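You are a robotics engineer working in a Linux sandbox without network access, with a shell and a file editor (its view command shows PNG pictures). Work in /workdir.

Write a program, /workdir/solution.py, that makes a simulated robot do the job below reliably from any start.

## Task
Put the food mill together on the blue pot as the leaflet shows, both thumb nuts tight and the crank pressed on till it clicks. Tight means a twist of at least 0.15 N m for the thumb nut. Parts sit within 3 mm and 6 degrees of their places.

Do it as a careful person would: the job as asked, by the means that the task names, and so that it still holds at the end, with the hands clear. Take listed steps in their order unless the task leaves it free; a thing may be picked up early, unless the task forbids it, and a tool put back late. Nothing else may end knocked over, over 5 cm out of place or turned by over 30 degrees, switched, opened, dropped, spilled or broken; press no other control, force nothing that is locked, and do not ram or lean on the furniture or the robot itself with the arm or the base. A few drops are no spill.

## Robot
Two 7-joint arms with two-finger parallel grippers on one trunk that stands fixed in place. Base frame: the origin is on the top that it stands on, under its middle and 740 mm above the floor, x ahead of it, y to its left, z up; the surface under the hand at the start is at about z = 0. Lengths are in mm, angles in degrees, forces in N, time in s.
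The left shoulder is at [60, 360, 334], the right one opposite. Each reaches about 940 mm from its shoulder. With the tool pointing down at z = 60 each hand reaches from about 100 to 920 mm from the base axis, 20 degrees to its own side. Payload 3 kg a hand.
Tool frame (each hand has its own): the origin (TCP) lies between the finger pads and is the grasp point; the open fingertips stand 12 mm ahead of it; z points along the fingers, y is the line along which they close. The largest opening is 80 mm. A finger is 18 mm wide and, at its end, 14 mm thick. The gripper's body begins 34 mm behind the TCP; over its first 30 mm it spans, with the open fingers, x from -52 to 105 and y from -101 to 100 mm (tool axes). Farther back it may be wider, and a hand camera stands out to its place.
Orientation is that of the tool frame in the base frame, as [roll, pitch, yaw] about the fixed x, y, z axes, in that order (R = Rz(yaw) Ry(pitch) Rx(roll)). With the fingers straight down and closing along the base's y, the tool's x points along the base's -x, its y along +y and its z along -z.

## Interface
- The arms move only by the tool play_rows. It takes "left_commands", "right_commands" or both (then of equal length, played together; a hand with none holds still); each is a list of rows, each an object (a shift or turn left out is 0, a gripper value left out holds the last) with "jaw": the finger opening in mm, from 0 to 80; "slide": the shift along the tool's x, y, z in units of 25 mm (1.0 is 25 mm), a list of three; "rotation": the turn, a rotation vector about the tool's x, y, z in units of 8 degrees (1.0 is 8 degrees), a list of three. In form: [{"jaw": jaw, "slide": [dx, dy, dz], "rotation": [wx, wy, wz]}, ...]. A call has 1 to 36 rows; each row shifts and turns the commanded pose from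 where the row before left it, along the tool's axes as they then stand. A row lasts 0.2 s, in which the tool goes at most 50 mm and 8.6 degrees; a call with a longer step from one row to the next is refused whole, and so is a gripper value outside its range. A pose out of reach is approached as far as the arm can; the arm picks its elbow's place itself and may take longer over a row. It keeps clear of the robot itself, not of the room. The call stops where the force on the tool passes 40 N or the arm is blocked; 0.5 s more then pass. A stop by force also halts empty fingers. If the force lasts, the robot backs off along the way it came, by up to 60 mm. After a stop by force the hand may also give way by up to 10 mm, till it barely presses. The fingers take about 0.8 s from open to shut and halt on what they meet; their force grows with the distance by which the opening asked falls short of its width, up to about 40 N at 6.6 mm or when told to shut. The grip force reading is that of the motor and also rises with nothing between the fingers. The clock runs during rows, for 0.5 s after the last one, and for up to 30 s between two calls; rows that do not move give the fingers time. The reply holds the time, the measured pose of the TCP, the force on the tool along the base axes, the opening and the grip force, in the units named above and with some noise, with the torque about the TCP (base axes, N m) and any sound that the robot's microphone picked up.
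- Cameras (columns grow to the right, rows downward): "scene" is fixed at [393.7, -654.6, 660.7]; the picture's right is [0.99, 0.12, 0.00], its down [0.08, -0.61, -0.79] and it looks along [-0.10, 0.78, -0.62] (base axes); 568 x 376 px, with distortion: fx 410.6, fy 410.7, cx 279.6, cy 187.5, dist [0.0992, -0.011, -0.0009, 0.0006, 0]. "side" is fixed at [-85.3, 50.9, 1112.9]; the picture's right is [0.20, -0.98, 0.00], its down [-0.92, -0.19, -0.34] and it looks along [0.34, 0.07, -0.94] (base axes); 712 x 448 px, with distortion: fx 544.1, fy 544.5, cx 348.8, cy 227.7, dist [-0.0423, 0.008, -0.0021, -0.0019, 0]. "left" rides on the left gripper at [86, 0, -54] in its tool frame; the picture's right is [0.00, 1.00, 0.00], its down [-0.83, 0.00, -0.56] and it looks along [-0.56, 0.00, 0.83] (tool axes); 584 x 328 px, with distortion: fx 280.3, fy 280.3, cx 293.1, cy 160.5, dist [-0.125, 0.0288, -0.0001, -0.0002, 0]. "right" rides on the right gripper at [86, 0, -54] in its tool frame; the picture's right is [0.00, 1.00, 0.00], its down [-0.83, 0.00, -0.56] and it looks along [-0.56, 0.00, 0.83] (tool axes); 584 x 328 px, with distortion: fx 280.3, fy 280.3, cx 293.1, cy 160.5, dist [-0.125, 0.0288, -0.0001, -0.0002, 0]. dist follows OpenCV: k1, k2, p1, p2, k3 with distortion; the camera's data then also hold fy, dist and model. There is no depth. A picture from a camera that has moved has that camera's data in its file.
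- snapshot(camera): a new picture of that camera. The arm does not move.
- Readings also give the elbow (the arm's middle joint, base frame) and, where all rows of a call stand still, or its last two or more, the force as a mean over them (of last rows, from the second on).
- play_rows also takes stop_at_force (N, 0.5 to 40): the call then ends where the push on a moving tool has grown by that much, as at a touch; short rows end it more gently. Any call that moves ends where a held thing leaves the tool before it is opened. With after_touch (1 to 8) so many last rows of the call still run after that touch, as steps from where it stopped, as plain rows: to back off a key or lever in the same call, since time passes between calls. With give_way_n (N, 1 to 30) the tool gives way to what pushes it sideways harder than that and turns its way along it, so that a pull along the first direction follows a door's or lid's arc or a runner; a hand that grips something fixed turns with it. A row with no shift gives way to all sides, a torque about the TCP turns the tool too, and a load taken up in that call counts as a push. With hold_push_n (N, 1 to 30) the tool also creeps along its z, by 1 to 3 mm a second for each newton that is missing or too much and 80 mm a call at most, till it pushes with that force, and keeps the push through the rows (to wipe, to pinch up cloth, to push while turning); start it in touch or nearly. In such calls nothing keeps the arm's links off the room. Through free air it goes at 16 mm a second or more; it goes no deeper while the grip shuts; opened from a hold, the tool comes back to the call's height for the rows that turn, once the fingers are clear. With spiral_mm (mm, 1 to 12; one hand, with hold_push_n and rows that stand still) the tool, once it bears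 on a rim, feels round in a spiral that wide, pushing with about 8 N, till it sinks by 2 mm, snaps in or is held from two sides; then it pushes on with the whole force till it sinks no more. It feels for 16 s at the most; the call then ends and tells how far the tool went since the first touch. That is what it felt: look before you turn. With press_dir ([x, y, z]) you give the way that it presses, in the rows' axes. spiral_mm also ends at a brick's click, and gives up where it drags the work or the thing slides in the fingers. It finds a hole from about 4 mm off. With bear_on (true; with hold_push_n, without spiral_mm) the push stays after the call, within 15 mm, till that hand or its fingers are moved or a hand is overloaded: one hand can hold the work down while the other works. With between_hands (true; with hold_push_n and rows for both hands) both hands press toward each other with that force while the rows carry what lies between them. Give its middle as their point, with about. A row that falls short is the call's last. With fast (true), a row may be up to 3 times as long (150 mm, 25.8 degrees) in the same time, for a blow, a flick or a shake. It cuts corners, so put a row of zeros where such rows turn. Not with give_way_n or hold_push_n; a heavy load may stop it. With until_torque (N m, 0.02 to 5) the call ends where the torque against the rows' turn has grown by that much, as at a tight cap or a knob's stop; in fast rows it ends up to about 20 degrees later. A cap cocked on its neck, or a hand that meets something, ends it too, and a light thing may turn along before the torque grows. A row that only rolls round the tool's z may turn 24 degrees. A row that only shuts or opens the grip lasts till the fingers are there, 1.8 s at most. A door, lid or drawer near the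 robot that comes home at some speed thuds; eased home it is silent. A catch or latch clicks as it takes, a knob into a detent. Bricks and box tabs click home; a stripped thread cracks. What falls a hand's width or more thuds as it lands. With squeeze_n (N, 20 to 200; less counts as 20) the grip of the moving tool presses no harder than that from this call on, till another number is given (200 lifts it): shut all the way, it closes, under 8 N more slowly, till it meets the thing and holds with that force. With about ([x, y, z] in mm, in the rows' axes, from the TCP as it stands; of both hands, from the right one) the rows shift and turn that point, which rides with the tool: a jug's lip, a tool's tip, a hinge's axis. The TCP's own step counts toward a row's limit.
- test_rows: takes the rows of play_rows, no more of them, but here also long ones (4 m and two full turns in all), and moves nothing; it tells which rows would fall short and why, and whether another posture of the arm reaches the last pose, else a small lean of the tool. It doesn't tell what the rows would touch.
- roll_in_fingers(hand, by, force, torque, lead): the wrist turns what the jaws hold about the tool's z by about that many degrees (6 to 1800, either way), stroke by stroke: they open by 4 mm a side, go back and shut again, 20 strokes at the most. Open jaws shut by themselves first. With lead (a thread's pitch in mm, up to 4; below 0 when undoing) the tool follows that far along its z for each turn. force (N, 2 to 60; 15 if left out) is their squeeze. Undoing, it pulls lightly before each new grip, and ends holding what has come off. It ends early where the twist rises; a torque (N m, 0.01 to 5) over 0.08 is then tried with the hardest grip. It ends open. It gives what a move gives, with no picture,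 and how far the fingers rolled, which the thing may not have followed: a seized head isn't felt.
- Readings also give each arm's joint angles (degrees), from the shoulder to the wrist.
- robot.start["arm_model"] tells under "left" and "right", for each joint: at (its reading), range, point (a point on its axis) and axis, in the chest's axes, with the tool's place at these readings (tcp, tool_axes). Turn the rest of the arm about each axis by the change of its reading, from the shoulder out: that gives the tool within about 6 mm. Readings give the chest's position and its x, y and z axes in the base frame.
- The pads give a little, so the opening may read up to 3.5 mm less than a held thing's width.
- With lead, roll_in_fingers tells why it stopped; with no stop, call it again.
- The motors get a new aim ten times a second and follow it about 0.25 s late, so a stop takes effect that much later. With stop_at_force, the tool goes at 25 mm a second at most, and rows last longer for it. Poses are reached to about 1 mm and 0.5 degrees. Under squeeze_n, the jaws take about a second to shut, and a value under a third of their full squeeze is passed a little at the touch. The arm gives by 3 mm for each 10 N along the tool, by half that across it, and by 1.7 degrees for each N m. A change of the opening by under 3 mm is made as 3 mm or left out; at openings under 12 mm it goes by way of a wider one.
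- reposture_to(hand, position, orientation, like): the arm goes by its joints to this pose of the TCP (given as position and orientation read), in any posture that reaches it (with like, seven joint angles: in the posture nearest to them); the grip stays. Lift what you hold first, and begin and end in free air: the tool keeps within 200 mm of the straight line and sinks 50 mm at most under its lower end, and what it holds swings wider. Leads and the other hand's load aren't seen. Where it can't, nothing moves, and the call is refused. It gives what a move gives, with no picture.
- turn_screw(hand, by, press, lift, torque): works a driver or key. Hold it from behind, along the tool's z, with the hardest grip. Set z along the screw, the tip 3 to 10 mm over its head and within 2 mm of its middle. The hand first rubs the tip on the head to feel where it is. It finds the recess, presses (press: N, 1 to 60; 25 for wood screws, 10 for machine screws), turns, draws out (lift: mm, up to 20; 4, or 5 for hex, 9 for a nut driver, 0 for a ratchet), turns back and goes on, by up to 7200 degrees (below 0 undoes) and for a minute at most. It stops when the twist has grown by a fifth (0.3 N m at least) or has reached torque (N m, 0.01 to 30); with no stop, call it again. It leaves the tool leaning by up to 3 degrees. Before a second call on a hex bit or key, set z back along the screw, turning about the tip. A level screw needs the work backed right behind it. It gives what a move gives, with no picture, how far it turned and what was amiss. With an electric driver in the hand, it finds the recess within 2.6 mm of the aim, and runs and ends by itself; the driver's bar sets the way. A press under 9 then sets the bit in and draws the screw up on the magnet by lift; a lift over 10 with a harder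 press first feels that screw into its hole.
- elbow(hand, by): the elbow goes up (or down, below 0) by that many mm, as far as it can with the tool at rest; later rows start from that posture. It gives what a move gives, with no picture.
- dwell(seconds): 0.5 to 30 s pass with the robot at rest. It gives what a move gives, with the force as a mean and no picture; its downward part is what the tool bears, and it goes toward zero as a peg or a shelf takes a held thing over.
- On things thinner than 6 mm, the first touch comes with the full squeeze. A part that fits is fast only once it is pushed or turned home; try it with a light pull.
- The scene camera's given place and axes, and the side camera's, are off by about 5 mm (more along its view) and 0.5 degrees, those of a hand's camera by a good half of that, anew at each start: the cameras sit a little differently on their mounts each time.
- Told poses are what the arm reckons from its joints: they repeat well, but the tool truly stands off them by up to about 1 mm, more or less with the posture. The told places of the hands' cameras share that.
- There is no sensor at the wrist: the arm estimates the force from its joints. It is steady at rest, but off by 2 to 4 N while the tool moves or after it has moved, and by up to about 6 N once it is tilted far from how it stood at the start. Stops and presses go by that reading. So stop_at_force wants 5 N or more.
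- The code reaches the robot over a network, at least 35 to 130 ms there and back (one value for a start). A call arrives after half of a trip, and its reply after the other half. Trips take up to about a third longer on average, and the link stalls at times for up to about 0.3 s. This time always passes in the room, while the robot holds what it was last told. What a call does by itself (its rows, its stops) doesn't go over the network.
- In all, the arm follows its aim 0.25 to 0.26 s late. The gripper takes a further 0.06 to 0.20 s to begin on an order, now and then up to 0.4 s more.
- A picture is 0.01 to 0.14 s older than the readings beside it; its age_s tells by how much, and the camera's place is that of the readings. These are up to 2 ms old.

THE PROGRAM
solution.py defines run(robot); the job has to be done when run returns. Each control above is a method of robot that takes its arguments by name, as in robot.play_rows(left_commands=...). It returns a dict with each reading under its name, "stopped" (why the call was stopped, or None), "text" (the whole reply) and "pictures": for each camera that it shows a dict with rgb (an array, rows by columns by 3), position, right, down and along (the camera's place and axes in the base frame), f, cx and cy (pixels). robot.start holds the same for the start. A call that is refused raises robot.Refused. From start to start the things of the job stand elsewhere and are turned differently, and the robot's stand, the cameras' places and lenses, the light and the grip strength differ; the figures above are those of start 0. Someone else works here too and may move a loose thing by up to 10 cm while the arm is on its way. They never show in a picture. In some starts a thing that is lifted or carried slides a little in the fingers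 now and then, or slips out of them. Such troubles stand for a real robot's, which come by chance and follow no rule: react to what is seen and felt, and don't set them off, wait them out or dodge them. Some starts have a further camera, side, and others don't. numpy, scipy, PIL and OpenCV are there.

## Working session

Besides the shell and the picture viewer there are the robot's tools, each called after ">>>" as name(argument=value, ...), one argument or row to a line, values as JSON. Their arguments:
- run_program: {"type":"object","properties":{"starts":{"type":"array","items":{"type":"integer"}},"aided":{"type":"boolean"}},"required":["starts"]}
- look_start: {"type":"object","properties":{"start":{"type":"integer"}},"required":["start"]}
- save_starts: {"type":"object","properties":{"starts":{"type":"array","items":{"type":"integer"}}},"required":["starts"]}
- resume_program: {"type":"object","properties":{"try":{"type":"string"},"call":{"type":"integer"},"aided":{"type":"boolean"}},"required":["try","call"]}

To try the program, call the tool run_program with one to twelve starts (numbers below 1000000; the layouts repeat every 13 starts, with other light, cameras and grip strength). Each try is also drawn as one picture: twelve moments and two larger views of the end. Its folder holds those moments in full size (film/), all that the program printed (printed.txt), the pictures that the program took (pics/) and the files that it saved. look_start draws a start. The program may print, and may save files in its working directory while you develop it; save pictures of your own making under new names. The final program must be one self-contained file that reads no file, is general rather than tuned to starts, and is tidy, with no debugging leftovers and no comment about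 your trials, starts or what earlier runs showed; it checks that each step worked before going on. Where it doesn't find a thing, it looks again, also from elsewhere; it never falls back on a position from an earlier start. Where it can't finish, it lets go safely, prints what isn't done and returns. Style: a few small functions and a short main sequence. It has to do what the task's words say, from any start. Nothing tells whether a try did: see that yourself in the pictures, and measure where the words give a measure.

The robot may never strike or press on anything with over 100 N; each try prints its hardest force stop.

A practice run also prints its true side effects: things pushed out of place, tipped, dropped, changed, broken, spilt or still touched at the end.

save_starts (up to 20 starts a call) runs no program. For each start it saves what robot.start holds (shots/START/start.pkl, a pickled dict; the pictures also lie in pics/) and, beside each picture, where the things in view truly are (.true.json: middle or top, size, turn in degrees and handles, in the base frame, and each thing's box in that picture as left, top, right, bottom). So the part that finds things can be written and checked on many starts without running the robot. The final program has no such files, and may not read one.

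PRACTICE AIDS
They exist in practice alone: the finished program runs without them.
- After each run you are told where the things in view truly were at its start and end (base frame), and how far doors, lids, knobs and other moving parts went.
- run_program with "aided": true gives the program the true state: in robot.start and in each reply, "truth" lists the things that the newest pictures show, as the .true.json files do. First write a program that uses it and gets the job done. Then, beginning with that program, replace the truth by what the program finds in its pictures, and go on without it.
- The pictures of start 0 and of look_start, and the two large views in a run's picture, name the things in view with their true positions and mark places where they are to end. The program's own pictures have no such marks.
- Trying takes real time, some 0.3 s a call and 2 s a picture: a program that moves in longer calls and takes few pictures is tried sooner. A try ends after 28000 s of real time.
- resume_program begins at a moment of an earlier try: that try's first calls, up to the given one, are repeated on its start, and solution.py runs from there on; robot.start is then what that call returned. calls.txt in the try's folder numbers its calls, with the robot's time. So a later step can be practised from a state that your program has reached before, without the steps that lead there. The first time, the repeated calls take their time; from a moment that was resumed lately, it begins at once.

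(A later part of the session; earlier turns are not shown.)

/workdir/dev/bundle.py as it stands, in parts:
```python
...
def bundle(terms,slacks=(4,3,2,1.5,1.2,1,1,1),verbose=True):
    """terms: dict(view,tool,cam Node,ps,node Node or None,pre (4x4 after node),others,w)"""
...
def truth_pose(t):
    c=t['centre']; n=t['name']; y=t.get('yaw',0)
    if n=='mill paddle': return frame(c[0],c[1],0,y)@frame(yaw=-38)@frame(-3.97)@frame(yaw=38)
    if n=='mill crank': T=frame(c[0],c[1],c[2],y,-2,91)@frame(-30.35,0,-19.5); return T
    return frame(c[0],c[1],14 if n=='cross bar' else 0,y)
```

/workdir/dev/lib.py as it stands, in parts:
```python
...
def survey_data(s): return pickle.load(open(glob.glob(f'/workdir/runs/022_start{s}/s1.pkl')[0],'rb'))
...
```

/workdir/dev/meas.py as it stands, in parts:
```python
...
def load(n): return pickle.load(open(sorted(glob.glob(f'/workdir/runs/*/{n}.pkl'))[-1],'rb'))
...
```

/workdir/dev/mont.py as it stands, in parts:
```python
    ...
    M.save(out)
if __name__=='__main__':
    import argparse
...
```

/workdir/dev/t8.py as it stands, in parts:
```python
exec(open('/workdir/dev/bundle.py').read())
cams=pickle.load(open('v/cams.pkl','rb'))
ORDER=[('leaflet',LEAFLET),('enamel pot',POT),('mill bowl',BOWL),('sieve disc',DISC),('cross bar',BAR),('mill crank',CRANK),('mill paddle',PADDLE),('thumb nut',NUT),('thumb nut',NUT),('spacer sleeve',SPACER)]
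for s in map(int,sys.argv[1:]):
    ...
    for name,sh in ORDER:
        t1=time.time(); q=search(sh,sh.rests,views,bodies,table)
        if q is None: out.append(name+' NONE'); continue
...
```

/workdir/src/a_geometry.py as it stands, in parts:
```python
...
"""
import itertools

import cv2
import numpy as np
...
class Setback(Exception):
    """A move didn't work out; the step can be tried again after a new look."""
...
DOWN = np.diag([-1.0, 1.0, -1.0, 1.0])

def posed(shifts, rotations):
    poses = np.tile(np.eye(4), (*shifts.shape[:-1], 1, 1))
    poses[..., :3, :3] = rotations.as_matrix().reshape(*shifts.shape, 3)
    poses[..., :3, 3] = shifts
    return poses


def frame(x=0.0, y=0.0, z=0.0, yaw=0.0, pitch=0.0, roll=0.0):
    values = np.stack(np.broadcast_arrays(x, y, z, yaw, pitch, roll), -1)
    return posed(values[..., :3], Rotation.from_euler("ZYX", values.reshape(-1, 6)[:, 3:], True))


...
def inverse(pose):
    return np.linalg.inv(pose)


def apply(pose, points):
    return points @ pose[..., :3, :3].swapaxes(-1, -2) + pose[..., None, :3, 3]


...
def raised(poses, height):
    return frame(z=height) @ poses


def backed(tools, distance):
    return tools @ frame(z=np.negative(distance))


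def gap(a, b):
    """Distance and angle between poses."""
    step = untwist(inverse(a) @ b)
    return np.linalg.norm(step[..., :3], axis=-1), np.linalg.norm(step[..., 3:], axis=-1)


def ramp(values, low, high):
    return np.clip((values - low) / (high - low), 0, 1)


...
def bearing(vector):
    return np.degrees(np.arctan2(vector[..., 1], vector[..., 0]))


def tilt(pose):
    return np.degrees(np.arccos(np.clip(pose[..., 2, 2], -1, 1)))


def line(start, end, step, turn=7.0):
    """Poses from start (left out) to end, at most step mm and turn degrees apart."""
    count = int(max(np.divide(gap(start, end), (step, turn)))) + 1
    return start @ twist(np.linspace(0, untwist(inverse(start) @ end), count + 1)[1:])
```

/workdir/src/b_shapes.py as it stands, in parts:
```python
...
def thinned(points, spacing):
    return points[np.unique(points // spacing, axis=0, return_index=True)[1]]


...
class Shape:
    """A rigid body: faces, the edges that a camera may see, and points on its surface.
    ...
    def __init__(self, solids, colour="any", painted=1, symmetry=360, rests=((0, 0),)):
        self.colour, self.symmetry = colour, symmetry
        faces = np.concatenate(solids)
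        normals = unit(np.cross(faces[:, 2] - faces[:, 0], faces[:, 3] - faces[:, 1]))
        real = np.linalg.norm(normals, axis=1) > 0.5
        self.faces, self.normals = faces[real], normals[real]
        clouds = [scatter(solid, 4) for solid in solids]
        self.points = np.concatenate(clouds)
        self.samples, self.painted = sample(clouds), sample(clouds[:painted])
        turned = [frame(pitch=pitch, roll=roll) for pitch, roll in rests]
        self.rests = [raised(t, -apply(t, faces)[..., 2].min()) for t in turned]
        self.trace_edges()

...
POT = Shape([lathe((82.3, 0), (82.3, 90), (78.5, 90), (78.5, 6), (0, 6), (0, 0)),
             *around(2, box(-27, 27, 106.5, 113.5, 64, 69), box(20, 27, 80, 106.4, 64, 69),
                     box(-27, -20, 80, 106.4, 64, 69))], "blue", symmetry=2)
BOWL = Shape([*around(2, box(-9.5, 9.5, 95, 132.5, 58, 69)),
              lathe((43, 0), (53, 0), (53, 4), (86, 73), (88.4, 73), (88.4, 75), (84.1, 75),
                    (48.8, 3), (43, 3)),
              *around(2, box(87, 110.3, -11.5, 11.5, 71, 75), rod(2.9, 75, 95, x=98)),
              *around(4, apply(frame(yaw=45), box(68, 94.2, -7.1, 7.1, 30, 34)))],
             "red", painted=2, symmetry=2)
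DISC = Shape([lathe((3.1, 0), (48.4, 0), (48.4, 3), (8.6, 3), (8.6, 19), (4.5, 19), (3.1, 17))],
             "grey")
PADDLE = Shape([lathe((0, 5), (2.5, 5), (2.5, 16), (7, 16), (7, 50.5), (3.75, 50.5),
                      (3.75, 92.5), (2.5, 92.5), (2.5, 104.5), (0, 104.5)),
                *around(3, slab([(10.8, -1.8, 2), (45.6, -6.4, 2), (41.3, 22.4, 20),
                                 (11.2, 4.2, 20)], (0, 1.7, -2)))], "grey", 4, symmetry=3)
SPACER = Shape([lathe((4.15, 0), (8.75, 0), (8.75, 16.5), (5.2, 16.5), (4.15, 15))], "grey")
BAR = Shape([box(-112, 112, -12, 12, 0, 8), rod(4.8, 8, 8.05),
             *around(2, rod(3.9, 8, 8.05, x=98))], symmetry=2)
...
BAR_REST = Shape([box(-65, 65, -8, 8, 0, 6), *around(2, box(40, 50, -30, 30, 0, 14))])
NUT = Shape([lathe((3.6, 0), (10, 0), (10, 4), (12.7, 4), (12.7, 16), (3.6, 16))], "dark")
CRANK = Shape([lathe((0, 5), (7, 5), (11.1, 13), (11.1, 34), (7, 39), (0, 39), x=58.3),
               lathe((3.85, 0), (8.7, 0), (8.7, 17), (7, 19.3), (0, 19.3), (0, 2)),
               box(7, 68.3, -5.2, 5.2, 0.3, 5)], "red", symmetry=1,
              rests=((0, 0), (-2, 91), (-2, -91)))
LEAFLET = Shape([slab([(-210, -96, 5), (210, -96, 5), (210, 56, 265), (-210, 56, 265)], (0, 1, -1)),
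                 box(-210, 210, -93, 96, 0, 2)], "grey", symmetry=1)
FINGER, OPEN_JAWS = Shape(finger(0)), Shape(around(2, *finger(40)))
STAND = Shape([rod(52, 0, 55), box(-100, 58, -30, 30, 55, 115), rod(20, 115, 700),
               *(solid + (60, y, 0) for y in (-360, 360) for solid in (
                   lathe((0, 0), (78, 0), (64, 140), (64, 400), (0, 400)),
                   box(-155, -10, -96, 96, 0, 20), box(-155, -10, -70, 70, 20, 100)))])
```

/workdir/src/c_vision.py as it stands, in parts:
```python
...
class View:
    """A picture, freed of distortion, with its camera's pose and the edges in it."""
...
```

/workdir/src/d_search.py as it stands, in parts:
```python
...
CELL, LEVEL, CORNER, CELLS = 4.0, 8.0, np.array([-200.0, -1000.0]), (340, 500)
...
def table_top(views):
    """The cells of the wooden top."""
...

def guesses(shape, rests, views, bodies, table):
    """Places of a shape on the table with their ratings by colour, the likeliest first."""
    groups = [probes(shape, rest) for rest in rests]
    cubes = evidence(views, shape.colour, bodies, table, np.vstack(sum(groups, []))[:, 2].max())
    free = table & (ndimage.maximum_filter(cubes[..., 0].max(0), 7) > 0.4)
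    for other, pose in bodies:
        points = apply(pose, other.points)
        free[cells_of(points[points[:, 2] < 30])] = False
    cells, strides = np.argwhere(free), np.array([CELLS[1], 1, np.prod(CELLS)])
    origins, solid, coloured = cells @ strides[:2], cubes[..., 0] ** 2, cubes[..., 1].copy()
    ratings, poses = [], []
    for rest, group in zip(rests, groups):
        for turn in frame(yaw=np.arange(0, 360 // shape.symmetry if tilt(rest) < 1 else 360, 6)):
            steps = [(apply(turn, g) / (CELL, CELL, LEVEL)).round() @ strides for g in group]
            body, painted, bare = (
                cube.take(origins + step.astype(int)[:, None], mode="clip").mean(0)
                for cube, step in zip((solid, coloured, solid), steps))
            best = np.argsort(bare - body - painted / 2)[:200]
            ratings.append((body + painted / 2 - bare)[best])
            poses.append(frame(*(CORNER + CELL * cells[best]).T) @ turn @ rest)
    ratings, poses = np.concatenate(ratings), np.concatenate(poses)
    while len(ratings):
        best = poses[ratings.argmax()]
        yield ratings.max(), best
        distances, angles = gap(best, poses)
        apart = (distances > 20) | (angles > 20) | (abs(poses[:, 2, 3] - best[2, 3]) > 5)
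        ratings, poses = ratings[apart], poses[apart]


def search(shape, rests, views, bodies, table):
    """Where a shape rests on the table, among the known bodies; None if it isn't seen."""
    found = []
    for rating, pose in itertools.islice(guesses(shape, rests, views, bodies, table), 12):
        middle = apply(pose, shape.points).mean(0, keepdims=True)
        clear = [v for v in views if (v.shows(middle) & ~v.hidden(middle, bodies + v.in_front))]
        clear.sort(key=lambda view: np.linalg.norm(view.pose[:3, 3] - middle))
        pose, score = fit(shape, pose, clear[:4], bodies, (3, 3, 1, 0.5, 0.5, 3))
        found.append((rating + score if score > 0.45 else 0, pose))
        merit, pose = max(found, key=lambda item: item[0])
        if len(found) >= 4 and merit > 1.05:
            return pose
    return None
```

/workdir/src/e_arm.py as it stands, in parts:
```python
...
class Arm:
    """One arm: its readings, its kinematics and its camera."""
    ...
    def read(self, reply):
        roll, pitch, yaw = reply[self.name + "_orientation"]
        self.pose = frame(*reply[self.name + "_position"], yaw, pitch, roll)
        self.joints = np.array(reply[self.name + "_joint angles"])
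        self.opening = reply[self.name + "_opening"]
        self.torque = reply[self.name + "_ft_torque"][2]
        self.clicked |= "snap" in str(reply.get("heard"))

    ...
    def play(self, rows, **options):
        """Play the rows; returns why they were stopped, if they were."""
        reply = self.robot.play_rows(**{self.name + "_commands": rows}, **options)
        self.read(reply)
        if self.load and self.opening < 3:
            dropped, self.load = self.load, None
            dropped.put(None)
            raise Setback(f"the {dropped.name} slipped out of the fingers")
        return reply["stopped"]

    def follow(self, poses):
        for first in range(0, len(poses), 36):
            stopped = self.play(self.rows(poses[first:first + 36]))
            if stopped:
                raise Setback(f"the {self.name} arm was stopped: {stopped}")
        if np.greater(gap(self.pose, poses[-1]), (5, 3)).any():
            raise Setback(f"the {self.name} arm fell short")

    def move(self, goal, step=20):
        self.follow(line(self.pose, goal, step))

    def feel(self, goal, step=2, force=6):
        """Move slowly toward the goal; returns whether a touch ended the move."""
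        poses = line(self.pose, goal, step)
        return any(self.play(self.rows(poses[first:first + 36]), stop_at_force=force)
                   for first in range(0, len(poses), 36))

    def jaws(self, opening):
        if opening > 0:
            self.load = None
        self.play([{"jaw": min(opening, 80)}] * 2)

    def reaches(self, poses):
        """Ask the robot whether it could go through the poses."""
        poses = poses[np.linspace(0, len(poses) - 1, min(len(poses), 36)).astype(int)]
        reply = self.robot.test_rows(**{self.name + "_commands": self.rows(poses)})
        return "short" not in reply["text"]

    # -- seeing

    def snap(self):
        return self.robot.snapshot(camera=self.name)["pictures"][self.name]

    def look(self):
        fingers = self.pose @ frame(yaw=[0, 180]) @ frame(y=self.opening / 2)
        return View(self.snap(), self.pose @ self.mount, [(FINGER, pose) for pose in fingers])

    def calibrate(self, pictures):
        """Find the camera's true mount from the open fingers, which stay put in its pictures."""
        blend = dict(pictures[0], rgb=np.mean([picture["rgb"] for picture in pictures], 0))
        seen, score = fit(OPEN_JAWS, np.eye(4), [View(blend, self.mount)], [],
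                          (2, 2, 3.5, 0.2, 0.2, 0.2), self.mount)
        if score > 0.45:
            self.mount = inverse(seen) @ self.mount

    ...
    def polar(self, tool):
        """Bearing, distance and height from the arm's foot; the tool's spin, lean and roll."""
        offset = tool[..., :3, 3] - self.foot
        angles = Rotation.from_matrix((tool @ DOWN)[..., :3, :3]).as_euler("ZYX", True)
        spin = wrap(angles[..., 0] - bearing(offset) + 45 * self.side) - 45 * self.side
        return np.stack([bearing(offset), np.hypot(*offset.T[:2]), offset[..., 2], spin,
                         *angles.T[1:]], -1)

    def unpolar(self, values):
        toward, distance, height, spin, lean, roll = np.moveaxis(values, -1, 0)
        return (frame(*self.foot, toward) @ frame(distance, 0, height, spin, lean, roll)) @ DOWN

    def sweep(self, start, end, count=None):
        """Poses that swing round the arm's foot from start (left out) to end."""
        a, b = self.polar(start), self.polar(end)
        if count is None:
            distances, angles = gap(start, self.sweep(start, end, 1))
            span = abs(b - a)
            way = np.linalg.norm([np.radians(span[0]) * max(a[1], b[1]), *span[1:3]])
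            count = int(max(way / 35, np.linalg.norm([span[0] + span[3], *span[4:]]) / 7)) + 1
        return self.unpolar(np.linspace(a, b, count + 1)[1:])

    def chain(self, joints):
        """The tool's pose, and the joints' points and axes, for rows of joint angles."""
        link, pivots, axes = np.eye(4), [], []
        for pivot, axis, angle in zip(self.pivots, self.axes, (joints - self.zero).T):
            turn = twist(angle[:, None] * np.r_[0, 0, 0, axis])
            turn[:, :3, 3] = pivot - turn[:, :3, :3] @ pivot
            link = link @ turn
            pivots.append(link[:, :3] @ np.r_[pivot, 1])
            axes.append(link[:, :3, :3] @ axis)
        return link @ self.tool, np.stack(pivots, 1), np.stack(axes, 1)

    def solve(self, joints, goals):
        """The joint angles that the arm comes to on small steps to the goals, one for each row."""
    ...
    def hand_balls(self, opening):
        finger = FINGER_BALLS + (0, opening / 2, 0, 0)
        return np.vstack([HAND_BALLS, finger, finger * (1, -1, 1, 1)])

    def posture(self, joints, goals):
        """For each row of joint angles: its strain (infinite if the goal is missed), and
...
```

```bash
cd /workdir && python - <<'EOF'
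import re
def sub(f,a,b,n=1):
    s=open(f).read(); assert a in s,(f,a); open(f,'w').write(s.replace(a,b,n))
sub('src/a_geometry.py','import itertools\n','import itertools\nfrom collections import namedtuple\n')
f='src/b_shapes.py'
sub(f,'self.colour, self.symmetry = colour, symmetry\n','self.solids, self.colour, self.symmetry = solids, colour, symmetry\n')
sub(f,'''(0, 1.7, -2)))], "grey", 4, symmetry=3)''','''(0, 1.7, -2)))],
               "grey", 4, symmetry=3, rests=((0, 0), (12, -110)))''')
sub(f,'''(5.2, 16.5), (4.15, 15))], "grey")''','''(5.2, 16.5), (4.15, 15))], "grey",
               rests=((0, 0), (90, 0)))''')
sub(f,'''(3.6, 16))], "dark")''','''(3.6, 16))], "dark",
            rests=((0, 0), (90, 0)))''')
sub(f,'rests=((0, 0), (-2, 91), (-2, -91)))','rests=((0, 0), (-2, 91), (-2, -91), (-19, 180)))')
sub(f,'LEAFLET = ','''FULL_POT = Shape([*POT.solids, *(solid + (0, 0, 60) for solid in BOWL.solids)], "blue", symmetry=2)
LEAFLET = ''')
f='src/e_arm.py'
sub(f,'''            distances, angles = gap(start, self.sweep(start, end, 1))
''','')
sub(f,'''        if self.load and self.opening < 3:''','''        if self.load and (self.opening < 3 or "left the tool" in str(reply["stopped"])):''')
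s=open(f).read()
a=s.index('    def reaches(self'); b=s.index('    # -- seeing')
s=s[:a]+s[b:]
s=s.replace('''    def feel(self''','''    def settle(self, goal):
        """Move, then take out what friction leaves of the error."""
        for _ in range(3):
            self.move(goal, 10)
            if np.hypot(*(goal - self.pose)[:2, 3]) < 0.3:
                break

    def feel(self''')
open(f,'w').write(s)
EOF
cat > src/f_scene.py <<'EOF'


# ---------------------------------------------------------------- the scene

# A seat lies at `point` of its base, at any of `turns` even turns. The part meets its
# `mate` `mouth` mm above the seat and is let go `drop` mm above it.
Seat = namedtuple("Seat", "base mate point turns mouth drop")
ANY_SIDE = range(0, 360, 15)
SURVEY = [(40, 380, 42), (5, 380, 42), (-30, 380, 42), (-65, 380, 42),
          (-50, 570, 12), (-20, 570, 12), (10, 570, 12), (40, 570, 12)]
ON_TABLE, ON_POT, IN_BOWL = (3, 3, 1, 0.5, 0.5, 3), (2, 2, 1, 0.4, 0.4, 1.5), (1, 1, 0.2, 0.3, 0.3, 4)


class Thing:
    """Lies on the table, sits on another thing or rides in a hand (its carrier).

    The jaws hold it, `width` apart, at one of its `grips`: a point and the sides to come from.
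    """

    def __init__(self, name, shape, width=None, grips=(), seat=None):
        self.name, self.shape, self.width, self.grips, self.seat = name, shape, width, grips, seat
        self.put(None)

    @property
    def pose(self):
        if self.carrier is None:
            return self.local
        return None if self.carrier.pose is None else self.carrier.pose @ self.local

    @property
    def seated(self):
        return isinstance(self.carrier, Thing)

    def put(self, pose, carrier=None):
        self.carrier = carrier
        self.local = pose if carrier is None else inverse(carrier.pose) @ pose

    def places(self):
        """The poses that it may take on its seat."""
        base, turns = self.seat.base.pose, np.arange(0, 360, 360 / self.seat.turns)
        middle = apply(base, np.array([self.seat.point]))[0]
        return frame(*middle, bearing(base[:3, 0]) + turns)


class Scene:
    """The two arms and what is known about the things on the table."""

    def __init__(self, robot):
        self.arms = [Arm(robot, "left"), Arm(robot, "right")]
        self.chance, self.surveys, self.table = np.random.default_rng(0), 0, None
        self.leaflet, self.pot = Thing("leaflet", LEAFLET), Thing("pot", POT)
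        self.bar_rest = Thing("bar rest", BAR_REST)
        bowl = Thing("bowl", BOWL, 22, [((0, y, 66), (90, -90)) for y in (-106, 106)],
                     Seat(self.pot, None, (0, 0, 60), 2, 35, 0))
        disc = Thing("sieve disc", DISC, 17, [((0, 0, 23), ANY_SIDE)],
                     Seat(bowl, None, (0, 0, 3), 12, 19, 19))
        paddle = Thing("paddle", PADDLE, 8, [((0, 0, 82), ANY_SIDE)],
                       Seat(bowl, disc, (0, 0, 7), 6, 10, 0))
        spacer = Thing("spacer", SPACER, 17, [((0, 0, 13), ANY_SIDE)],
                       Seat(bowl, paddle, (0, 0, 58), 12, 54, 13))
        bar = Thing("cross bar", BAR, 24, [((0, 0, 10), (0, 180))],
                    Seat(bowl, paddle, (0, 0, 75), 2, 37, 0))
        nuts = [Thing("thumb nut", NUT, 25, [((0, 0, 14), ANY_SIDE)],
                      Seat(bowl, None, (x, 0, 89), 12, 6, 0)) for x in (98, -98)]
        crank = Thing("crank", CRANK, 19, [((0, 0, 16), (0, 180)), ((58.3, 0, 27), ANY_SIDE)],
                      Seat(bowl, paddle, (0, 0, 101), 2, 11, 0))
        self.bowl, self.disc, self.paddle, self.spacer = bowl, disc, paddle, spacer
        self.bar, self.nuts, self.crank = bar, nuts, crank
        self.things = [self.leaflet, self.pot, bowl, disc, bar, crank, paddle, *nuts, spacer]

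    def bodies(self, without=None):
        things = [t for t in [*self.things, self.bar_rest] if t is not without and t.pose is not None]
        return [(STAND, np.eye(4))] + [(thing.shape, thing.pose) for thing in things]

    def obstacles(self, without=None):
        return cKDTree(np.vstack([apply(pose, shape.points) for shape, pose in self.bodies(without)]))

    def look_around(self):
        """Pictures of the table from both hands, from new viewpoints each time."""
        views = []
        for arm in self.arms:
            shots = []
            for station in SURVEY:
                aside = self.chance.uniform(-1, 1, 3) * (12, 20, 8) * (self.surveys > 0)
                arm.follow(arm.sweep(arm.pose, arm.station(*station + aside)))
                shots.append((arm.snap(), arm.pose))
            arm.follow(arm.sweep(arm.pose, arm.home))
            if not self.surveys:
                arm.calibrate([picture for picture, _ in shots])
            views += [View(picture, tool @ arm.mount, [(OPEN_JAWS, tool)]) for picture, tool in shots]
        self.surveys += 1
        return views

    def survey(self):
        """Find all loose things anew, looking up to three times."""
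        views, loose = [], [thing for thing in self.things if not thing.seated]
        for _ in range(3):
            views += self.look_around()
            self.table = table_top(views)
            for thing in loose:
                thing.put(None)
            for thing in loose:
                shape = FULL_POT if thing is self.pot and self.bowl.seated else thing.shape
                thing.put(search(shape, views, self.bodies(), self.table))
            if all(thing.pose is not None for thing in loose):
                break
        if self.bar.pose is not None and 7 < self.bar.pose[2, 3] < 21:
            self.bar_rest.put(raised(self.bar.pose, -14))

    def track(self, thing, views, spread, least=0.4):
        """Update a thing's pose from pictures that should show it where it was."""
        pose, score = fit(thing.shape, thing.pose, views, self.bodies(thing), spread)
        if score < least:
            raise Setback(f"the {thing.name} isn't where it was")
        thing.put(pose, thing.carrier)

    def track_load(self, arm, view):
        """Update the pose of the thing in the fingers, where it may have slid."""
        part = arm.load
        firm, slid = (fit(part.shape, part.pose, [view], self.bodies(part), spread, arm.pose)
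                      for spread in ((0.7, 0.15, 0.7, 0.5, 2, 1), (2, 0.2, 3, 0.5, 5, 2)))
        pose, score = slid if slid[1] > firm[1] + 0.05 else firm
        if score < 0.3:
            raise Setback(f"the {part.name} has shifted in the fingers")
        part.put(pose, arm)
EOF
git mv src/f_plan.py src/g_plan.py 2>/dev/null || rm -f src/f_plan.py
cat > src/g_plan.py <<'EOF'


# ---------------------------------------------------------------- planning

Plan = namedtuple("Plan", "cost arm grip goal")


def crowding(obstacles, centres, radii, margin):
    """How near groups of balls come to the obstacles; infinite within the margin of any."""
    room = obstacles.query(centres, distance_upper_bound=np.max(radii) + 40)[0] - radii
    hit = (room < margin) | (centres[..., 2] - radii < min(margin, 2))
    return np.where(hit.any(-1), np.inf, np.sqrt((ramp(room, 40, 0) ** 3).sum(-1)))


def effort(arm, tools, joints, body, obstacles, margin):
    """How awkward each tool pose is, with `body` as the balls that ride with the tool."""
    cost, links = arm.posture(joints, tools)
    fine = np.isfinite(cost)
    cost[fine] = (4 * cost[fine] + crowding(obstacles, links[fine], 62, 5)
                  + crowding(obstacles, apply(tools[fine], body[:, :3]), body[:, 3], margin))
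    return cost + tilt(tools @ DOWN) / 10 - 2 * tools[:, 2, 0]


def ease(arm, stages, opening, obstacles):
    """The cost of going through stages of tool poses, a column for each choice."""
    joints = np.tile(arm.joints, (stages.shape[1], 1))
    for tools in arm.sweep(np.broadcast_to(arm.pose, stages[0].shape), stages[0], 8):
        joints = arm.solve(joints, tools)
    costs = []
    for tools in stages:
        joints = arm.solve(arm.solve(joints, tools), tools)
        costs.append(effort(arm, tools, joints, arm.hand_balls(opening), obstacles, 2))
    return np.mean(costs, 0)


def route(arm, end, obstacles):
    """Three legs (up, across, down) that bring the tool and its load to a pose."""
    body, options = arm.hand_balls(arm.opening), []
    if arm.load:
        points = apply(arm.load.local, thinned(arm.load.shape.points, 10))
        body = np.vstack([body, np.c_[points, np.full(len(points), 4)]])
    for up, down in itertools.product((0, 50, 110, 180, 270), repeat=2):
        a, b = raised(arm.pose, up), raised(end, down)
        if max(a[2, 3] * (up > 0), b[2, 3] * (down > 0)) < 500:
            across = arm.sweep(a, b)
            tightness = crowding(obstacles, apply(across, body[:, :3]), body[:, 3], 8)
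            legs = [line(arm.pose, a, 30)] * (up > 0) + [across] + [line(b, end, 30)] * (down > 0)
            options.append(((up + down) / 30 + tightness.sum(), legs))
    for cost, legs in sorted(options, key=lambda option: option[0]):
        tools, joints = np.concatenate(legs), [arm.joints[None]]
        for tool in tools:
            joints.append(arm.solve(joints[-1], tool[None]))
        if np.isfinite(cost + effort(arm, tools, np.vstack(joints[1:]), body, obstacles, 1).sum()):
            return legs
    return None


def grip_poses(part):
    """All ways to hold a part as it lies, as tool poses in its frame, and their costs."""
    tools, costs = [], []
    for point, sides in part.grips:
        poses = part.pose @ frame(*point, *np.meshgrid(sides, range(-180, 180, 15))) @ DOWN
        poses = poses[(abs(poses[..., 2, 1]) < 0.2) & (poses[..., 2, 2] < -0.45)]
        lowest = poses[:, 2, 3] - abs(poses[:, 2, :3]) @ (9, part.width / 2 + 26, 12)
        short = np.maximum(2.5 - lowest, 0) / -poses[:, 2, 2]
        tools.append(inverse(part.pose) @ backed(poses, short)[short < 10])
        costs.append(short[short < 10] / 3 + 3 * len(costs) * (part.shape.symmetry == 1))
    return np.concatenate(tools), np.concatenate(costs)


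def grips_for(scene, arm, part):
    """The grips by which an arm can take a part, and their costs."""
    if isinstance(part.carrier, Arm):
        return inverse(part.local)[None], np.array([0 if part.carrier is arm else np.inf])
    grips, costs = grip_poses(part)
    stages = backed(part.pose @ grips, [[90], [50], [20], [0]])
    return grips, costs + ease(arm, stages, part.width + 24, scene.obstacles())


def plan(scene, part, goals, goal_costs, heights, steepest):
    """The best arm, grip and goal to take a part and lower it through heights over the goal."""
    plans, obstacles = [], scene.obstacles(part)
    for arm in scene.arms:
        grips, costs = grips_for(scene, arm, part)
        tools, costs = goals @ grips[:, None], costs[:, None] + goal_costs
        costs += scene.chance.random(costs.shape) * (scene.surveys - 1)
        costs[tilt(tools @ DOWN) > steepest] = np.inf
        order = np.argsort(costs, axis=None)[:min(np.isfinite(costs).sum(), 3000)]
        if len(order):
            grip, goal = np.unravel_index(order, costs.shape)
            stages = raised(tools[grip, goal], np.array(heights)[:, None])
            costs = costs[grip, goal] + ease(arm, stages, part.width + 16, obstacles)
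            best = costs.argmin()
            plans.append(Plan(costs[best], arm, grips[grip[best]], goal[best]))
    return min((p for p in plans if np.isfinite(p.cost)), key=lambda p: p.cost, default=None)


def free_spots(scene, part):
    """Clear places on the table that suit both arms, and their costs."""
    radius = np.linalg.norm(part.shape.points, axis=1).max()
    inner = ndimage.distance_transform_edt(scene.table) * CELL > radius + 40
    spots = CORNER + CELL * 15 * np.argwhere(inner[::15, ::15])
    room = cKDTree(scene.obstacles(part).data[:, :2]).query(spots)[0] - radius
    costs = 8 * ramp(room, 140, 30) + np.linalg.norm(spots - part.pose[:2, 3], axis=1) / 200
    for arm in scene.arms:
        costs += abs(np.linalg.norm(spots - arm.foot[:2], axis=1) - 500) / 80
    best = [i for i in np.argsort(costs) if room[i] > 30][:12]
    return frame(*spots[best].T), costs[best]


def plan_shift(scene, part):
    """A plan to set a part down on a free spot, upright if that can be done, and that pose."""
    spots, costs = free_spots(scene, part)
    turn, lift = np.reshape(np.meshgrid(range(0, 360, 45), (0, 7, 14)), (2, -1))
    for rest in part.shape.rests:
        goals = (spots[:, None] @ frame(z=lift, yaw=turn) @ rest).reshape(-1, 4, 4)
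        found = plan(scene, part, goals, (costs[:, None] + lift / 2).ravel(), (50, 0), 64)
        if found:
            return found, goals[found.goal]
    raise Setback(f"no arm can move the {part.name}")


def plan_seating(scene, part):
    seat, places = part.seat, part.places()
    heights = np.linspace(HOVER - places[0, 2, 3], seat.drop, 4)
    return plan(scene, part, places, np.zeros(len(places)), heights, 47)


def plan_stroke(scene, point, opening, longest):
    """The best arm and run of tool poses that point down at a place and turn clockwise."""
    runs = []
    for arm in scene.arms:
        spins = bearing(point - arm.foot) - 45 * arm.side + np.arange(172, -180, -8)
        tools = frame(*point, spins) @ DOWN
        gains = 20 - ease(arm, raised(tools, [[50], [0]]), opening, scene.obstacles())
        runs += [(gains[first:last].sum(), arm, tools[first:last])
                 for first, last in itertools.combinations(range(len(tools) + 1), 2)
                 if last - first <= longest]
    gain, arm, tools = max(runs, key=lambda run: run[0])
    if gain < 0:
        raise Setback("no arm can work there")
    return arm, tools
EOF
cat > src/h_job.py <<'EOF'


# ---------------------------------------------------------------- handling

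HOVER = 195
NUDGES = [(0, 0), (0, 0), *((r * np.cos(a), r * np.sin(a)) for r in (1.2, 2.4)
                            for a in np.radians([0, 180, 60, 240, 120, 300]))]


def park(scene, arm):
    """Bring an arm to its place at the side, high over the table."""
    if gap(arm.pose, arm.home)[0] > 10:
        legs = route(arm, arm.home, scene.obstacles(arm.load))
        for leg in legs or arm.climb():
            arm.follow(leg)


def travel(scene, arm, goal):
    for other in scene.arms:
        if other is not arm:
            park(scene, other)
    legs = route(arm, goal, scene.obstacles(arm.load))
    if legs is None:
        raise Setback(f"there is no free way for the {arm.name} hand")
    for leg in legs:
        arm.follow(leg)


def approach(scene, arm, part, grip):
    """Bring the open hand near a part, looking at it on the way; returns the views."""
    arm.jaws(part.width + 24)
    travel(scene, arm, backed(part.pose @ grip, 90))
    views = [arm.look()]
    scene.track(part, views, ON_TABLE)
    arm.settle(backed(part.pose @ grip, 35))
    views.append(arm.look())
    scene.track(part, views[1:], ON_TABLE)
    scene.track(part, views, ON_TABLE)
    return views


def grasp(arm, part, grip):
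    tool = part.pose @ grip
    arm.feel(tool, 3)
    if gap(arm.pose, tool)[0] > 3 and arm.feel(tool):
        raise Setback(f"the fingers met something beside the {part.name}")
    error = (inverse(arm.pose) @ tool)[:3, 3] * (1, 0, 1)
    arm.jaws(0)
    if abs(arm.opening - part.width) > 4:
        raise Setback(f"the fingers missed the {part.name}")
    arm.load = part
    part.put(arm.pose @ frame(*error) @ inverse(grip), arm)


def take(scene, arm, part, grip):
    approach(scene, arm, part, grip)
    grasp(arm, part, grip)
    arm.move(backed(arm.pose, 45), 10)


def let_go(arm, carrier=None):
    part = arm.load
    part.put(part.pose, carrier)
    arm.jaws(part.width + 16)
    arm.move(raised(arm.pose, 45), 10)


def shift(scene, part):
    """Set a part down on a free spot, from where it's easier to take."""
    (_, arm, grip, _), goal = plan_shift(scene, part)
    if not arm.load:
        take(scene, arm, part, grip)
    travel(scene, arm, raised(goal, 50) @ inverse(part.local))
    scene.track_load(arm, arm.look())
    arm.move(raised(goal, 15) @ inverse(part.local), 10)
    arm.feel(raised(goal, -1) @ inverse(part.local))
    let_go(arm)
    rest = min(part.shape.rests, key=lambda rest: np.linalg.norm((rest - goal)[2, :3]))
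    part.put(raised(part.pose, (rest - part.pose)[2, 3]))


def recover(scene):
    """Put down what the hands hold, take them away and look at the whole table."""
    for arm in scene.arms:
        if arm.load:
            shift(scene, arm.load)
    for arm in scene.arms:
        if gap(arm.pose, arm.home)[0] > 10:
            arm.jaws(arm.opening + 12)
            park(scene, arm)
        arm.jaws(80)
    scene.survey()


# ---------------------------------------------------------------- the steps

def aim(part, turn, height):
    """Where a part should be, so high over its seat, to go onto its mate."""
    place, mate = part.places()[turn], part.seat.mate
    if mate:
        level = (place - mate.pose)[2, 3] + part.seat.mouth
        off = (mate.pose @ frame(z=level) - place)[:2, 3]
        place = frame(*off * (0.5 if part.shape is BAR else 1)) @ place
    return raised(place, height)


def sight(scene, arm, part):
    """Look at a held part and at what it goes onto."""
    view, seat = arm.look(), part.seat
    scene.track_load(arm, view)
    scene.track(seat.base, [view], ON_POT if seat.base.seated else ON_TABLE, 0.3)
    if seat.mate:
        scene.track(seat.mate, [view], IN_BOWL, 0)


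def insert(scene, arm, part, turn):
    """Lower a held part onto its seat, trying a little to the side where it catches."""
    seat, hover = part.seat, HOVER - part.places()[turn][2, 3]
    travel(scene, arm, aim(part, turn, hover) @ inverse(part.local))
    sight(scene, arm, part)
    for nudge in NUDGES:
        arm.move(aim(part, turn, seat.mouth + 7) @ inverse(part.local), 10)
        sight(scene, arm, part)
        start, end = (frame(*nudge) @ aim(part, turn, height) @ inverse(part.local)
                      for height in (seat.mouth + 3, seat.drop - 1.5))
        arm.settle(start)
        arm.feel(end)
        if (arm.pose - end)[2, 3] < 4:
            sight(scene, arm, part)
            if np.less(gap(part.pose, aim(part, turn, seat.drop)), (3.5, 4)).all():
                return
    raise Setback(f"the {part.name} won't go onto its seat")


def check_seat(scene, arm, part, turn):
    """Look whether a part that was let go sits where it should."""
    view, place = arm.look(), aim(part, turn, 0)
    part.put(place, part.seat.base)
    scene.track(part.seat.base, [view], ON_POT, 0)
    place = aim(part, turn, 0)
    pose, score = fit(part.shape, place, [view], scene.bodies(part), (1, 1, 1.5, 1, 1, 3))
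    if score < 0.25 or gap(pose, place)[0] > 3.5 or tilt(pose) > 5:
        part.put(None)
        raise Setback(f"the {part.name} doesn't sit on its seat")
    part.put(frame(*pose[:2, 3], place[2, 3], bearing(pose[:3, 0])), part.seat.base)


def mount(scene, part):
    """Put a part onto its seat, first moving or turning it where no arm can do that at once."""
    if part.pose is None or part.seat.base.pose is None:
        raise Setback(f"the {part.name} or its place can't be seen")
    for _ in range(4):
        found = plan_seating(scene, part)
        if found:
            _, arm, grip, turn = found
            take(scene, arm, part, grip)
            insert(scene, arm, part, turn)
            let_go(arm)
            return check_seat(scene, arm, part, turn)
        shift(scene, part)
    raise Setback(f"no arm can bring the {part.name} to its seat")


def is_tight(arm):
    """Whether the twist on a held nut stays high over three small turns."""
    readings = []
    while len(readings) < 3 and np.mean([arm.torque, *readings]) > 0.15:
        arm.play([{"rotation": [0, 0, 1 / 8]}] * 2)
        readings.append(arm.torque)
    return len(readings) == 3 and np.mean(readings) > 0.25


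def turn_nut(arm, degrees):
    """Turn a held nut clockwise, following its thread; returns whether it came tight."""
    row = {"slide": [0, 0, 4 / 360 / 25], "rotation": [0, 0, 4 / 8]}
    end, rows = arm.polar(arm.pose)[3] - degrees, 2
    while rows > 0:
        arm.play([row] * rows, until_torque=0.22)
        if is_tight(arm):
            return True
        rows = min(10, int((arm.polar(arm.pose)[3] - end) / 4))
    return False


def tighten(scene, nut):
    def point():
        return nut.places()[0][:3, 3] + (0, 0, 9)

    arm, stroke = plan_stroke(scene, point(), 40, 28)
    arm.jaws(40)
    travel(scene, arm, raised(stroke[0], 50))
    for count in range(3200 // (8 * len(stroke))):
        if count % 3 == 0:
            scene.track(scene.bowl, [arm.look()], ON_POT, 0.3)
            stroke[:, :3, 3] = point()
        arm.feel(stroke[0], 4)
        arm.jaws(0)
        if abs(arm.opening - nut.width) > 4:
            raise Setback("the fingers missed the thumb nut")
        tight = turn_nut(arm, 8 * (len(stroke) - 1))
        arm.jaws(40)
        if tight:
            nut.put(raised(nut.pose, -6), scene.bowl)
            return arm.move(raised(arm.pose, 50), 10)
        arm.follow(stroke[::-1])
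    raise Setback("the thumb nut doesn't come tight")


def centre_bowl(scene):
    """Slide the bowl back to the middle of the pot if the tightening has walked it off."""
    bowl = scene.bowl
    found = plan(scene, bowl, bowl.pose[None], np.zeros(1), (45, 0), 35)
    for _ in range(3 if found else 0):
        views = approach(scene, found.arm, bowl, found.grip)
        seen = bowl.pose
        scene.track(scene.pot, views, ON_POT, 0.3)
        bowl.put(seen, scene.pot)
        place = min(bowl.places(), key=lambda place: gap(place, seen)[1])
        if np.hypot(*(place - seen)[:2, 3]) < 1.2 and gap(place, seen)[1] < 2.5:
            break
        grasp(found.arm, bowl, found.grip)
        slid = frame(*place[:2, 3], seen[2, 3], bearing(place[:3, 0]) - bearing(seen[:3, 0]))
        found.arm.feel(slid @ frame(*-seen[:3, 3]) @ found.arm.pose, 1)
        let_go(found.arm, scene.pot)


def press_crank(scene):
    """Press on the crank's hub with the shut fingers, harder each time, till it clicks."""
    def point():
        return scene.crank.pose[:3, 3] + (0, 0, 19.3 + 12 + 8)

    arm, (tool,) = plan_stroke(scene, point(), 0, 1)
    if any(arm.clicked for arm in scene.arms):
        return
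    travel(scene, arm, raised(tool, 50))
    scene.track(scene.bowl, [arm.look()], ON_POT, 0.3)
    arm.jaws(0)
    tool[:3, 3] = point()
    for force in (15, 25, 35, 40):
        arm.settle(tool)
        arm.feel(raised(tool, -30), 1.5, force)
        arm.move(raised(tool, 10), 10)
        if arm.clicked:
            return
    raise Setback("the crank doesn't click")


def attempt(scene, step, *arguments):
    """Do a step, starting afresh after each setback; returns whether it was done."""
    for tries in range(8):
        try:
            if tries or not scene.surveys:
                recover(scene)
            step(scene, *arguments)
            return True
        except (Setback, scene.arms[0].robot.Refused) as setback:
            print("Setback:", setback)
    return False


def stand_clear(scene):
    for arm in scene.arms:
        park(scene, arm)


def run(robot):
    scene = Scene(robot)
    steps = [(f"put on the {part.name}", mount, part)
             for part in (scene.bowl, scene.disc, scene.paddle, scene.spacer, scene.bar)]
    for nut in scene.nuts:
        steps += [("put on a thumb nut", mount, nut), ("tighten it", tighten, nut)]
    steps += [("centre the bowl", centre_bowl), ("put on the crank", mount, scene.crank),
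              ("press it home", press_crank)]
    while steps and attempt(scene, *steps[0][1:]):
        steps.pop(0)
    attempt(scene, stand_clear)
    print("Not done: " + ", ".join(step[0] for step in steps) if steps else "The mill is together.")
EOF
python - <<'EOF'
def sub(f,a,b,n=1):
    s=open(f).read(); assert a in s,(f,a); open(f,'w').write(s.replace(a,b,n))
f='/workdir/src/d_search.py'
sub(f,'def guesses(shape, rests, views, bodies, table):','def guesses(shape, views, bodies, table):')
sub(f,'for rest in rests]','for rest in shape.rests]')
sub(f,'zip(rests, groups)','zip(shape.rests, groups)')
sub(f,'def search(shape, rests, views','def search(shape, views')
sub(f,'guesses(shape, rests, views','guesses(shape, views')
sub('/workdir/dev/t8.py','search(sh,sh.rests,views','search(sh,views')
f='/workdir/src/e_arm.py'
sub(f,'''    def chain(self''','''    def climb(self):
        """Legs that lead home over the top of everything."""
        back = backed(self.pose, 40)
        place = self.polar(back)
        place[1:3] = place[1].clip(330, 650), 380
        middle, top = raised(back, np.clip(380 - back[2, 3], 0, 120)), self.unpolar(place)
        return (line(self.pose, back, 10), line(back, middle, 30), self.sweep(middle, top),
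                self.sweep(top, self.home))

    def chain(self''')
EOF
ls src; cat > dev/build.py <<'EOF'
import glob,sys
parts=sorted(glob.glob('/workdir/src/[a-y]_*.py'))
text=''.join(open(f).read() for f in parts)
for extra in sys.argv[1:]: text+='\n\n'+open(extra).read()
open('/workdir/solution.py','w').write(text); print(len(text.splitlines()),'lines')
EOF
cat > dev/fake.py <<'EOF'
exec(open('/workdir/dev/bundle.py').read())
import json
NAMES={'leaflet':'leaflet','pot':'enamel pot','bowl':'mill bowl','sieve disc':'sieve disc','paddle':'mill paddle','spacer':'spacer sleeve','cross bar':'cross bar','thumb nut':'thumb nut','crank':'mill crank'}
class Fake:
    Refused=KeyError
    def __init__(s,start): s.start=start
def fake_scene(n):
    """kinematic stand-in with perfect sight"""
    d=survey_data(100+(n-9)%13) if (n-9)%13<12 else None
    if d is None:
        st=pickle.load(open(f'shots/{n}/start.pkl','rb')); th={}
        for f in glob.glob(f'/workdir/shots/{n}/pics/*.true.json'):
            for t in json.load(open(f))['things']: th[(t['name'],tuple(t['centre']))]=t
        truth=list(th.values())
    else: st,truth=d['start'],d['truth']
    sc=Scene(Fake(st)); left=list(truth)
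    for t in sc.things:
        k=next(x for x in left if x['name']==NAMES[t.name]); left.remove(k); t.put(truth_pose(k))
    sc.bar_rest.put(raised(sc.bar.pose,-14)); sc.surveys=1
    L=sc.leaflet.pose
    try: sc.table=pickle.load(open('v/tables.pkl','rb'))[n]
    except Exception: sc.table=np.zeros(CELLS,bool); sc.table[55:260,90:410]=True
    return sc
def _follow(self,poses,**k):
    for p in poses:
        for q in line(self.pose,p,40,9):
            self.joints=self.solve(self.solve(self.joints[None],q[None]),q[None])[0]
        self.pose=p
    if not np.isfinite(self.posture(self.joints[None],self.pose[None])[0][0]): print('    !! short',self.name,self.pose[:3,3],self.joints)
Arm.follow=_follow
Arm.feel=lambda s,g,step=2,force=6:(s.follow([g]),False)[1]
def _jaws(s,o):
    if o>0: s.load=None
    s.opening=min(o,80) if o>0 else getattr(s,'expect',0)
Arm.jaws=_jaws; Arm.look=lambda s:None
Scene.track=lambda *a,**k:None; Scene.track_load=lambda *a:None
_grasp=grasp
def grasp(arm,part,grip): arm.expect=part.width; _grasp(arm,part,grip)
def check_seat(scene,arm,part,turn): part.put(aim(part,turn,0),part.seat.base)
def desc(arm,T): p=arm.polar(T); return f'(r{p[1]:.0f} z{p[2]:.0f} s{p[3]:.0f} l{p[4]:.0f})'
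_plan=plan
def plan(scene,part,goals,*a):
    t=time.time(); p=_plan(scene,part,goals,*a)
    if VERB: print('   ',part.name,'seat' if len(goals)<20 else 'shift',f'{time.time()-t:.1f}s',None if p is None else f'{p.cost:.1f} {p.arm.name} {desc(p.arm,part.pose@p.grip)} -> {desc(p.arm,goals[p.goal]@p.grip)}')
    return p
VERB=True
def play_job(sc):
    for arm in sc.arms:
        for leg in arm.climb(): arm.follow(leg)
    for part in (sc.bowl,sc.disc,sc.paddle,sc.spacer,sc.bar,*sc.nuts,sc.crank):
        try:
            if part is sc.crank:
                f=plan(sc,sc.bowl,sc.bowl.pose[None],np.zeros(1),(45,0),35); approach(sc,f.arm,sc.bowl,f.grip)
            mount(sc,part)
            if part in sc.nuts:
                arm,st=plan_stroke(sc,part.places()[0][:3,3]+(0,0,9),40,28); print('    stroke',arm.name,len(st)*8,desc(arm,st[0])); arm.jaws(40); travel(sc,arm,raised(st[0],50))
        except Setback as e:
            print('    SETBACK',e); part.put(part.places()[0],part.seat.base)
            for arm in sc.arms:
                arm.load=None
                for leg in arm.climb(): arm.follow(leg)
if __name__=='__main__':
    for n in map(int,sys.argv[1:]): print('layout',n); play_job(fake_scene(n))
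EOF
export OMP_NUM_THREADS=1 OPENBLAS_NUM_THREADS=1; time python dev/fake.py 1
```

```text
a_geometry.py
b_shapes.py
c_vision.py
d_search.py
e_arm.py
f_scene.py
g_plan.py
h_job.py
layout 1
    bowl seat 0.3s 4.3 left (r326 z66 s-120 l0) -> (r479 z126 s-146 l0)
    sieve disc seat 8.5s 3.4 right (r367 z23 s-29 l0) -> (r631 z86 s166 l0)
    paddle seat 6.3s 2.6 left (r670 z82 s-74 l0) -> (r395 z149 s-198 l0)
    spacer seat 9.8s 5.0 right (r395 z14 s-46 l0) -> (r631 z132 s76 l0)
    cross bar seat 0.3s 3.8 right (r447 z24 s64 l0) -> (r631 z145 s46 l0)
    thumb nut seat 3.3s 2.9 right (r536 z14 s-46 l0) -> (r567 z164 s53 l0)
    stroke right 224 (r567 z158 s217 l0)
    thumb nut seat 5.1s 2.8 right (r561 z14 s56 l0) -> (r702 z164 s25 l0)
    stroke right 224 (r702 z158 s209 l0)
    bowl seat 0.5s 1.9 left (r479 z126 s-146 l0) -> (r479 z126 s-146 l0)
    !! short right [ 285.1  -749.91  380.  ] [-175.92   35.19  125.85  130.04  -29.     74.49   23.99]
    crank seat 0.1s None
    crank shift 0.4s 22.9 left (r618 z19 s-205 l-31) -> (r821 z32 s-129 l60)
    crank seat 1.5s 4.7 right (r520 z16 s88 l0) -> (r631 z177 s46 l0)
    SETBACK there is no free way for the right hand
    !! short right [ 285.1  -749.91  420.  ] [-175.93   35.61  128.47  125.13  -27.57   80.12   23.54]
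    !! short right [ 285.1  -749.91  420.  ] [-175.93   35.61  128.47  125.13  -27.57   80.12   23.54]
    !! short right [ 285.1  -749.91  380.  ] [-175.92   35.19  125.85  130.04  -29.     74.49   23.99]
    !! short right [ 285.1  -749.91  380.  ] [-175.92   35.19  125.85  130.04  -29.     74.49   23.99]
real	0m50.500s
user	0m50.380s
sys	0m0.076s
```

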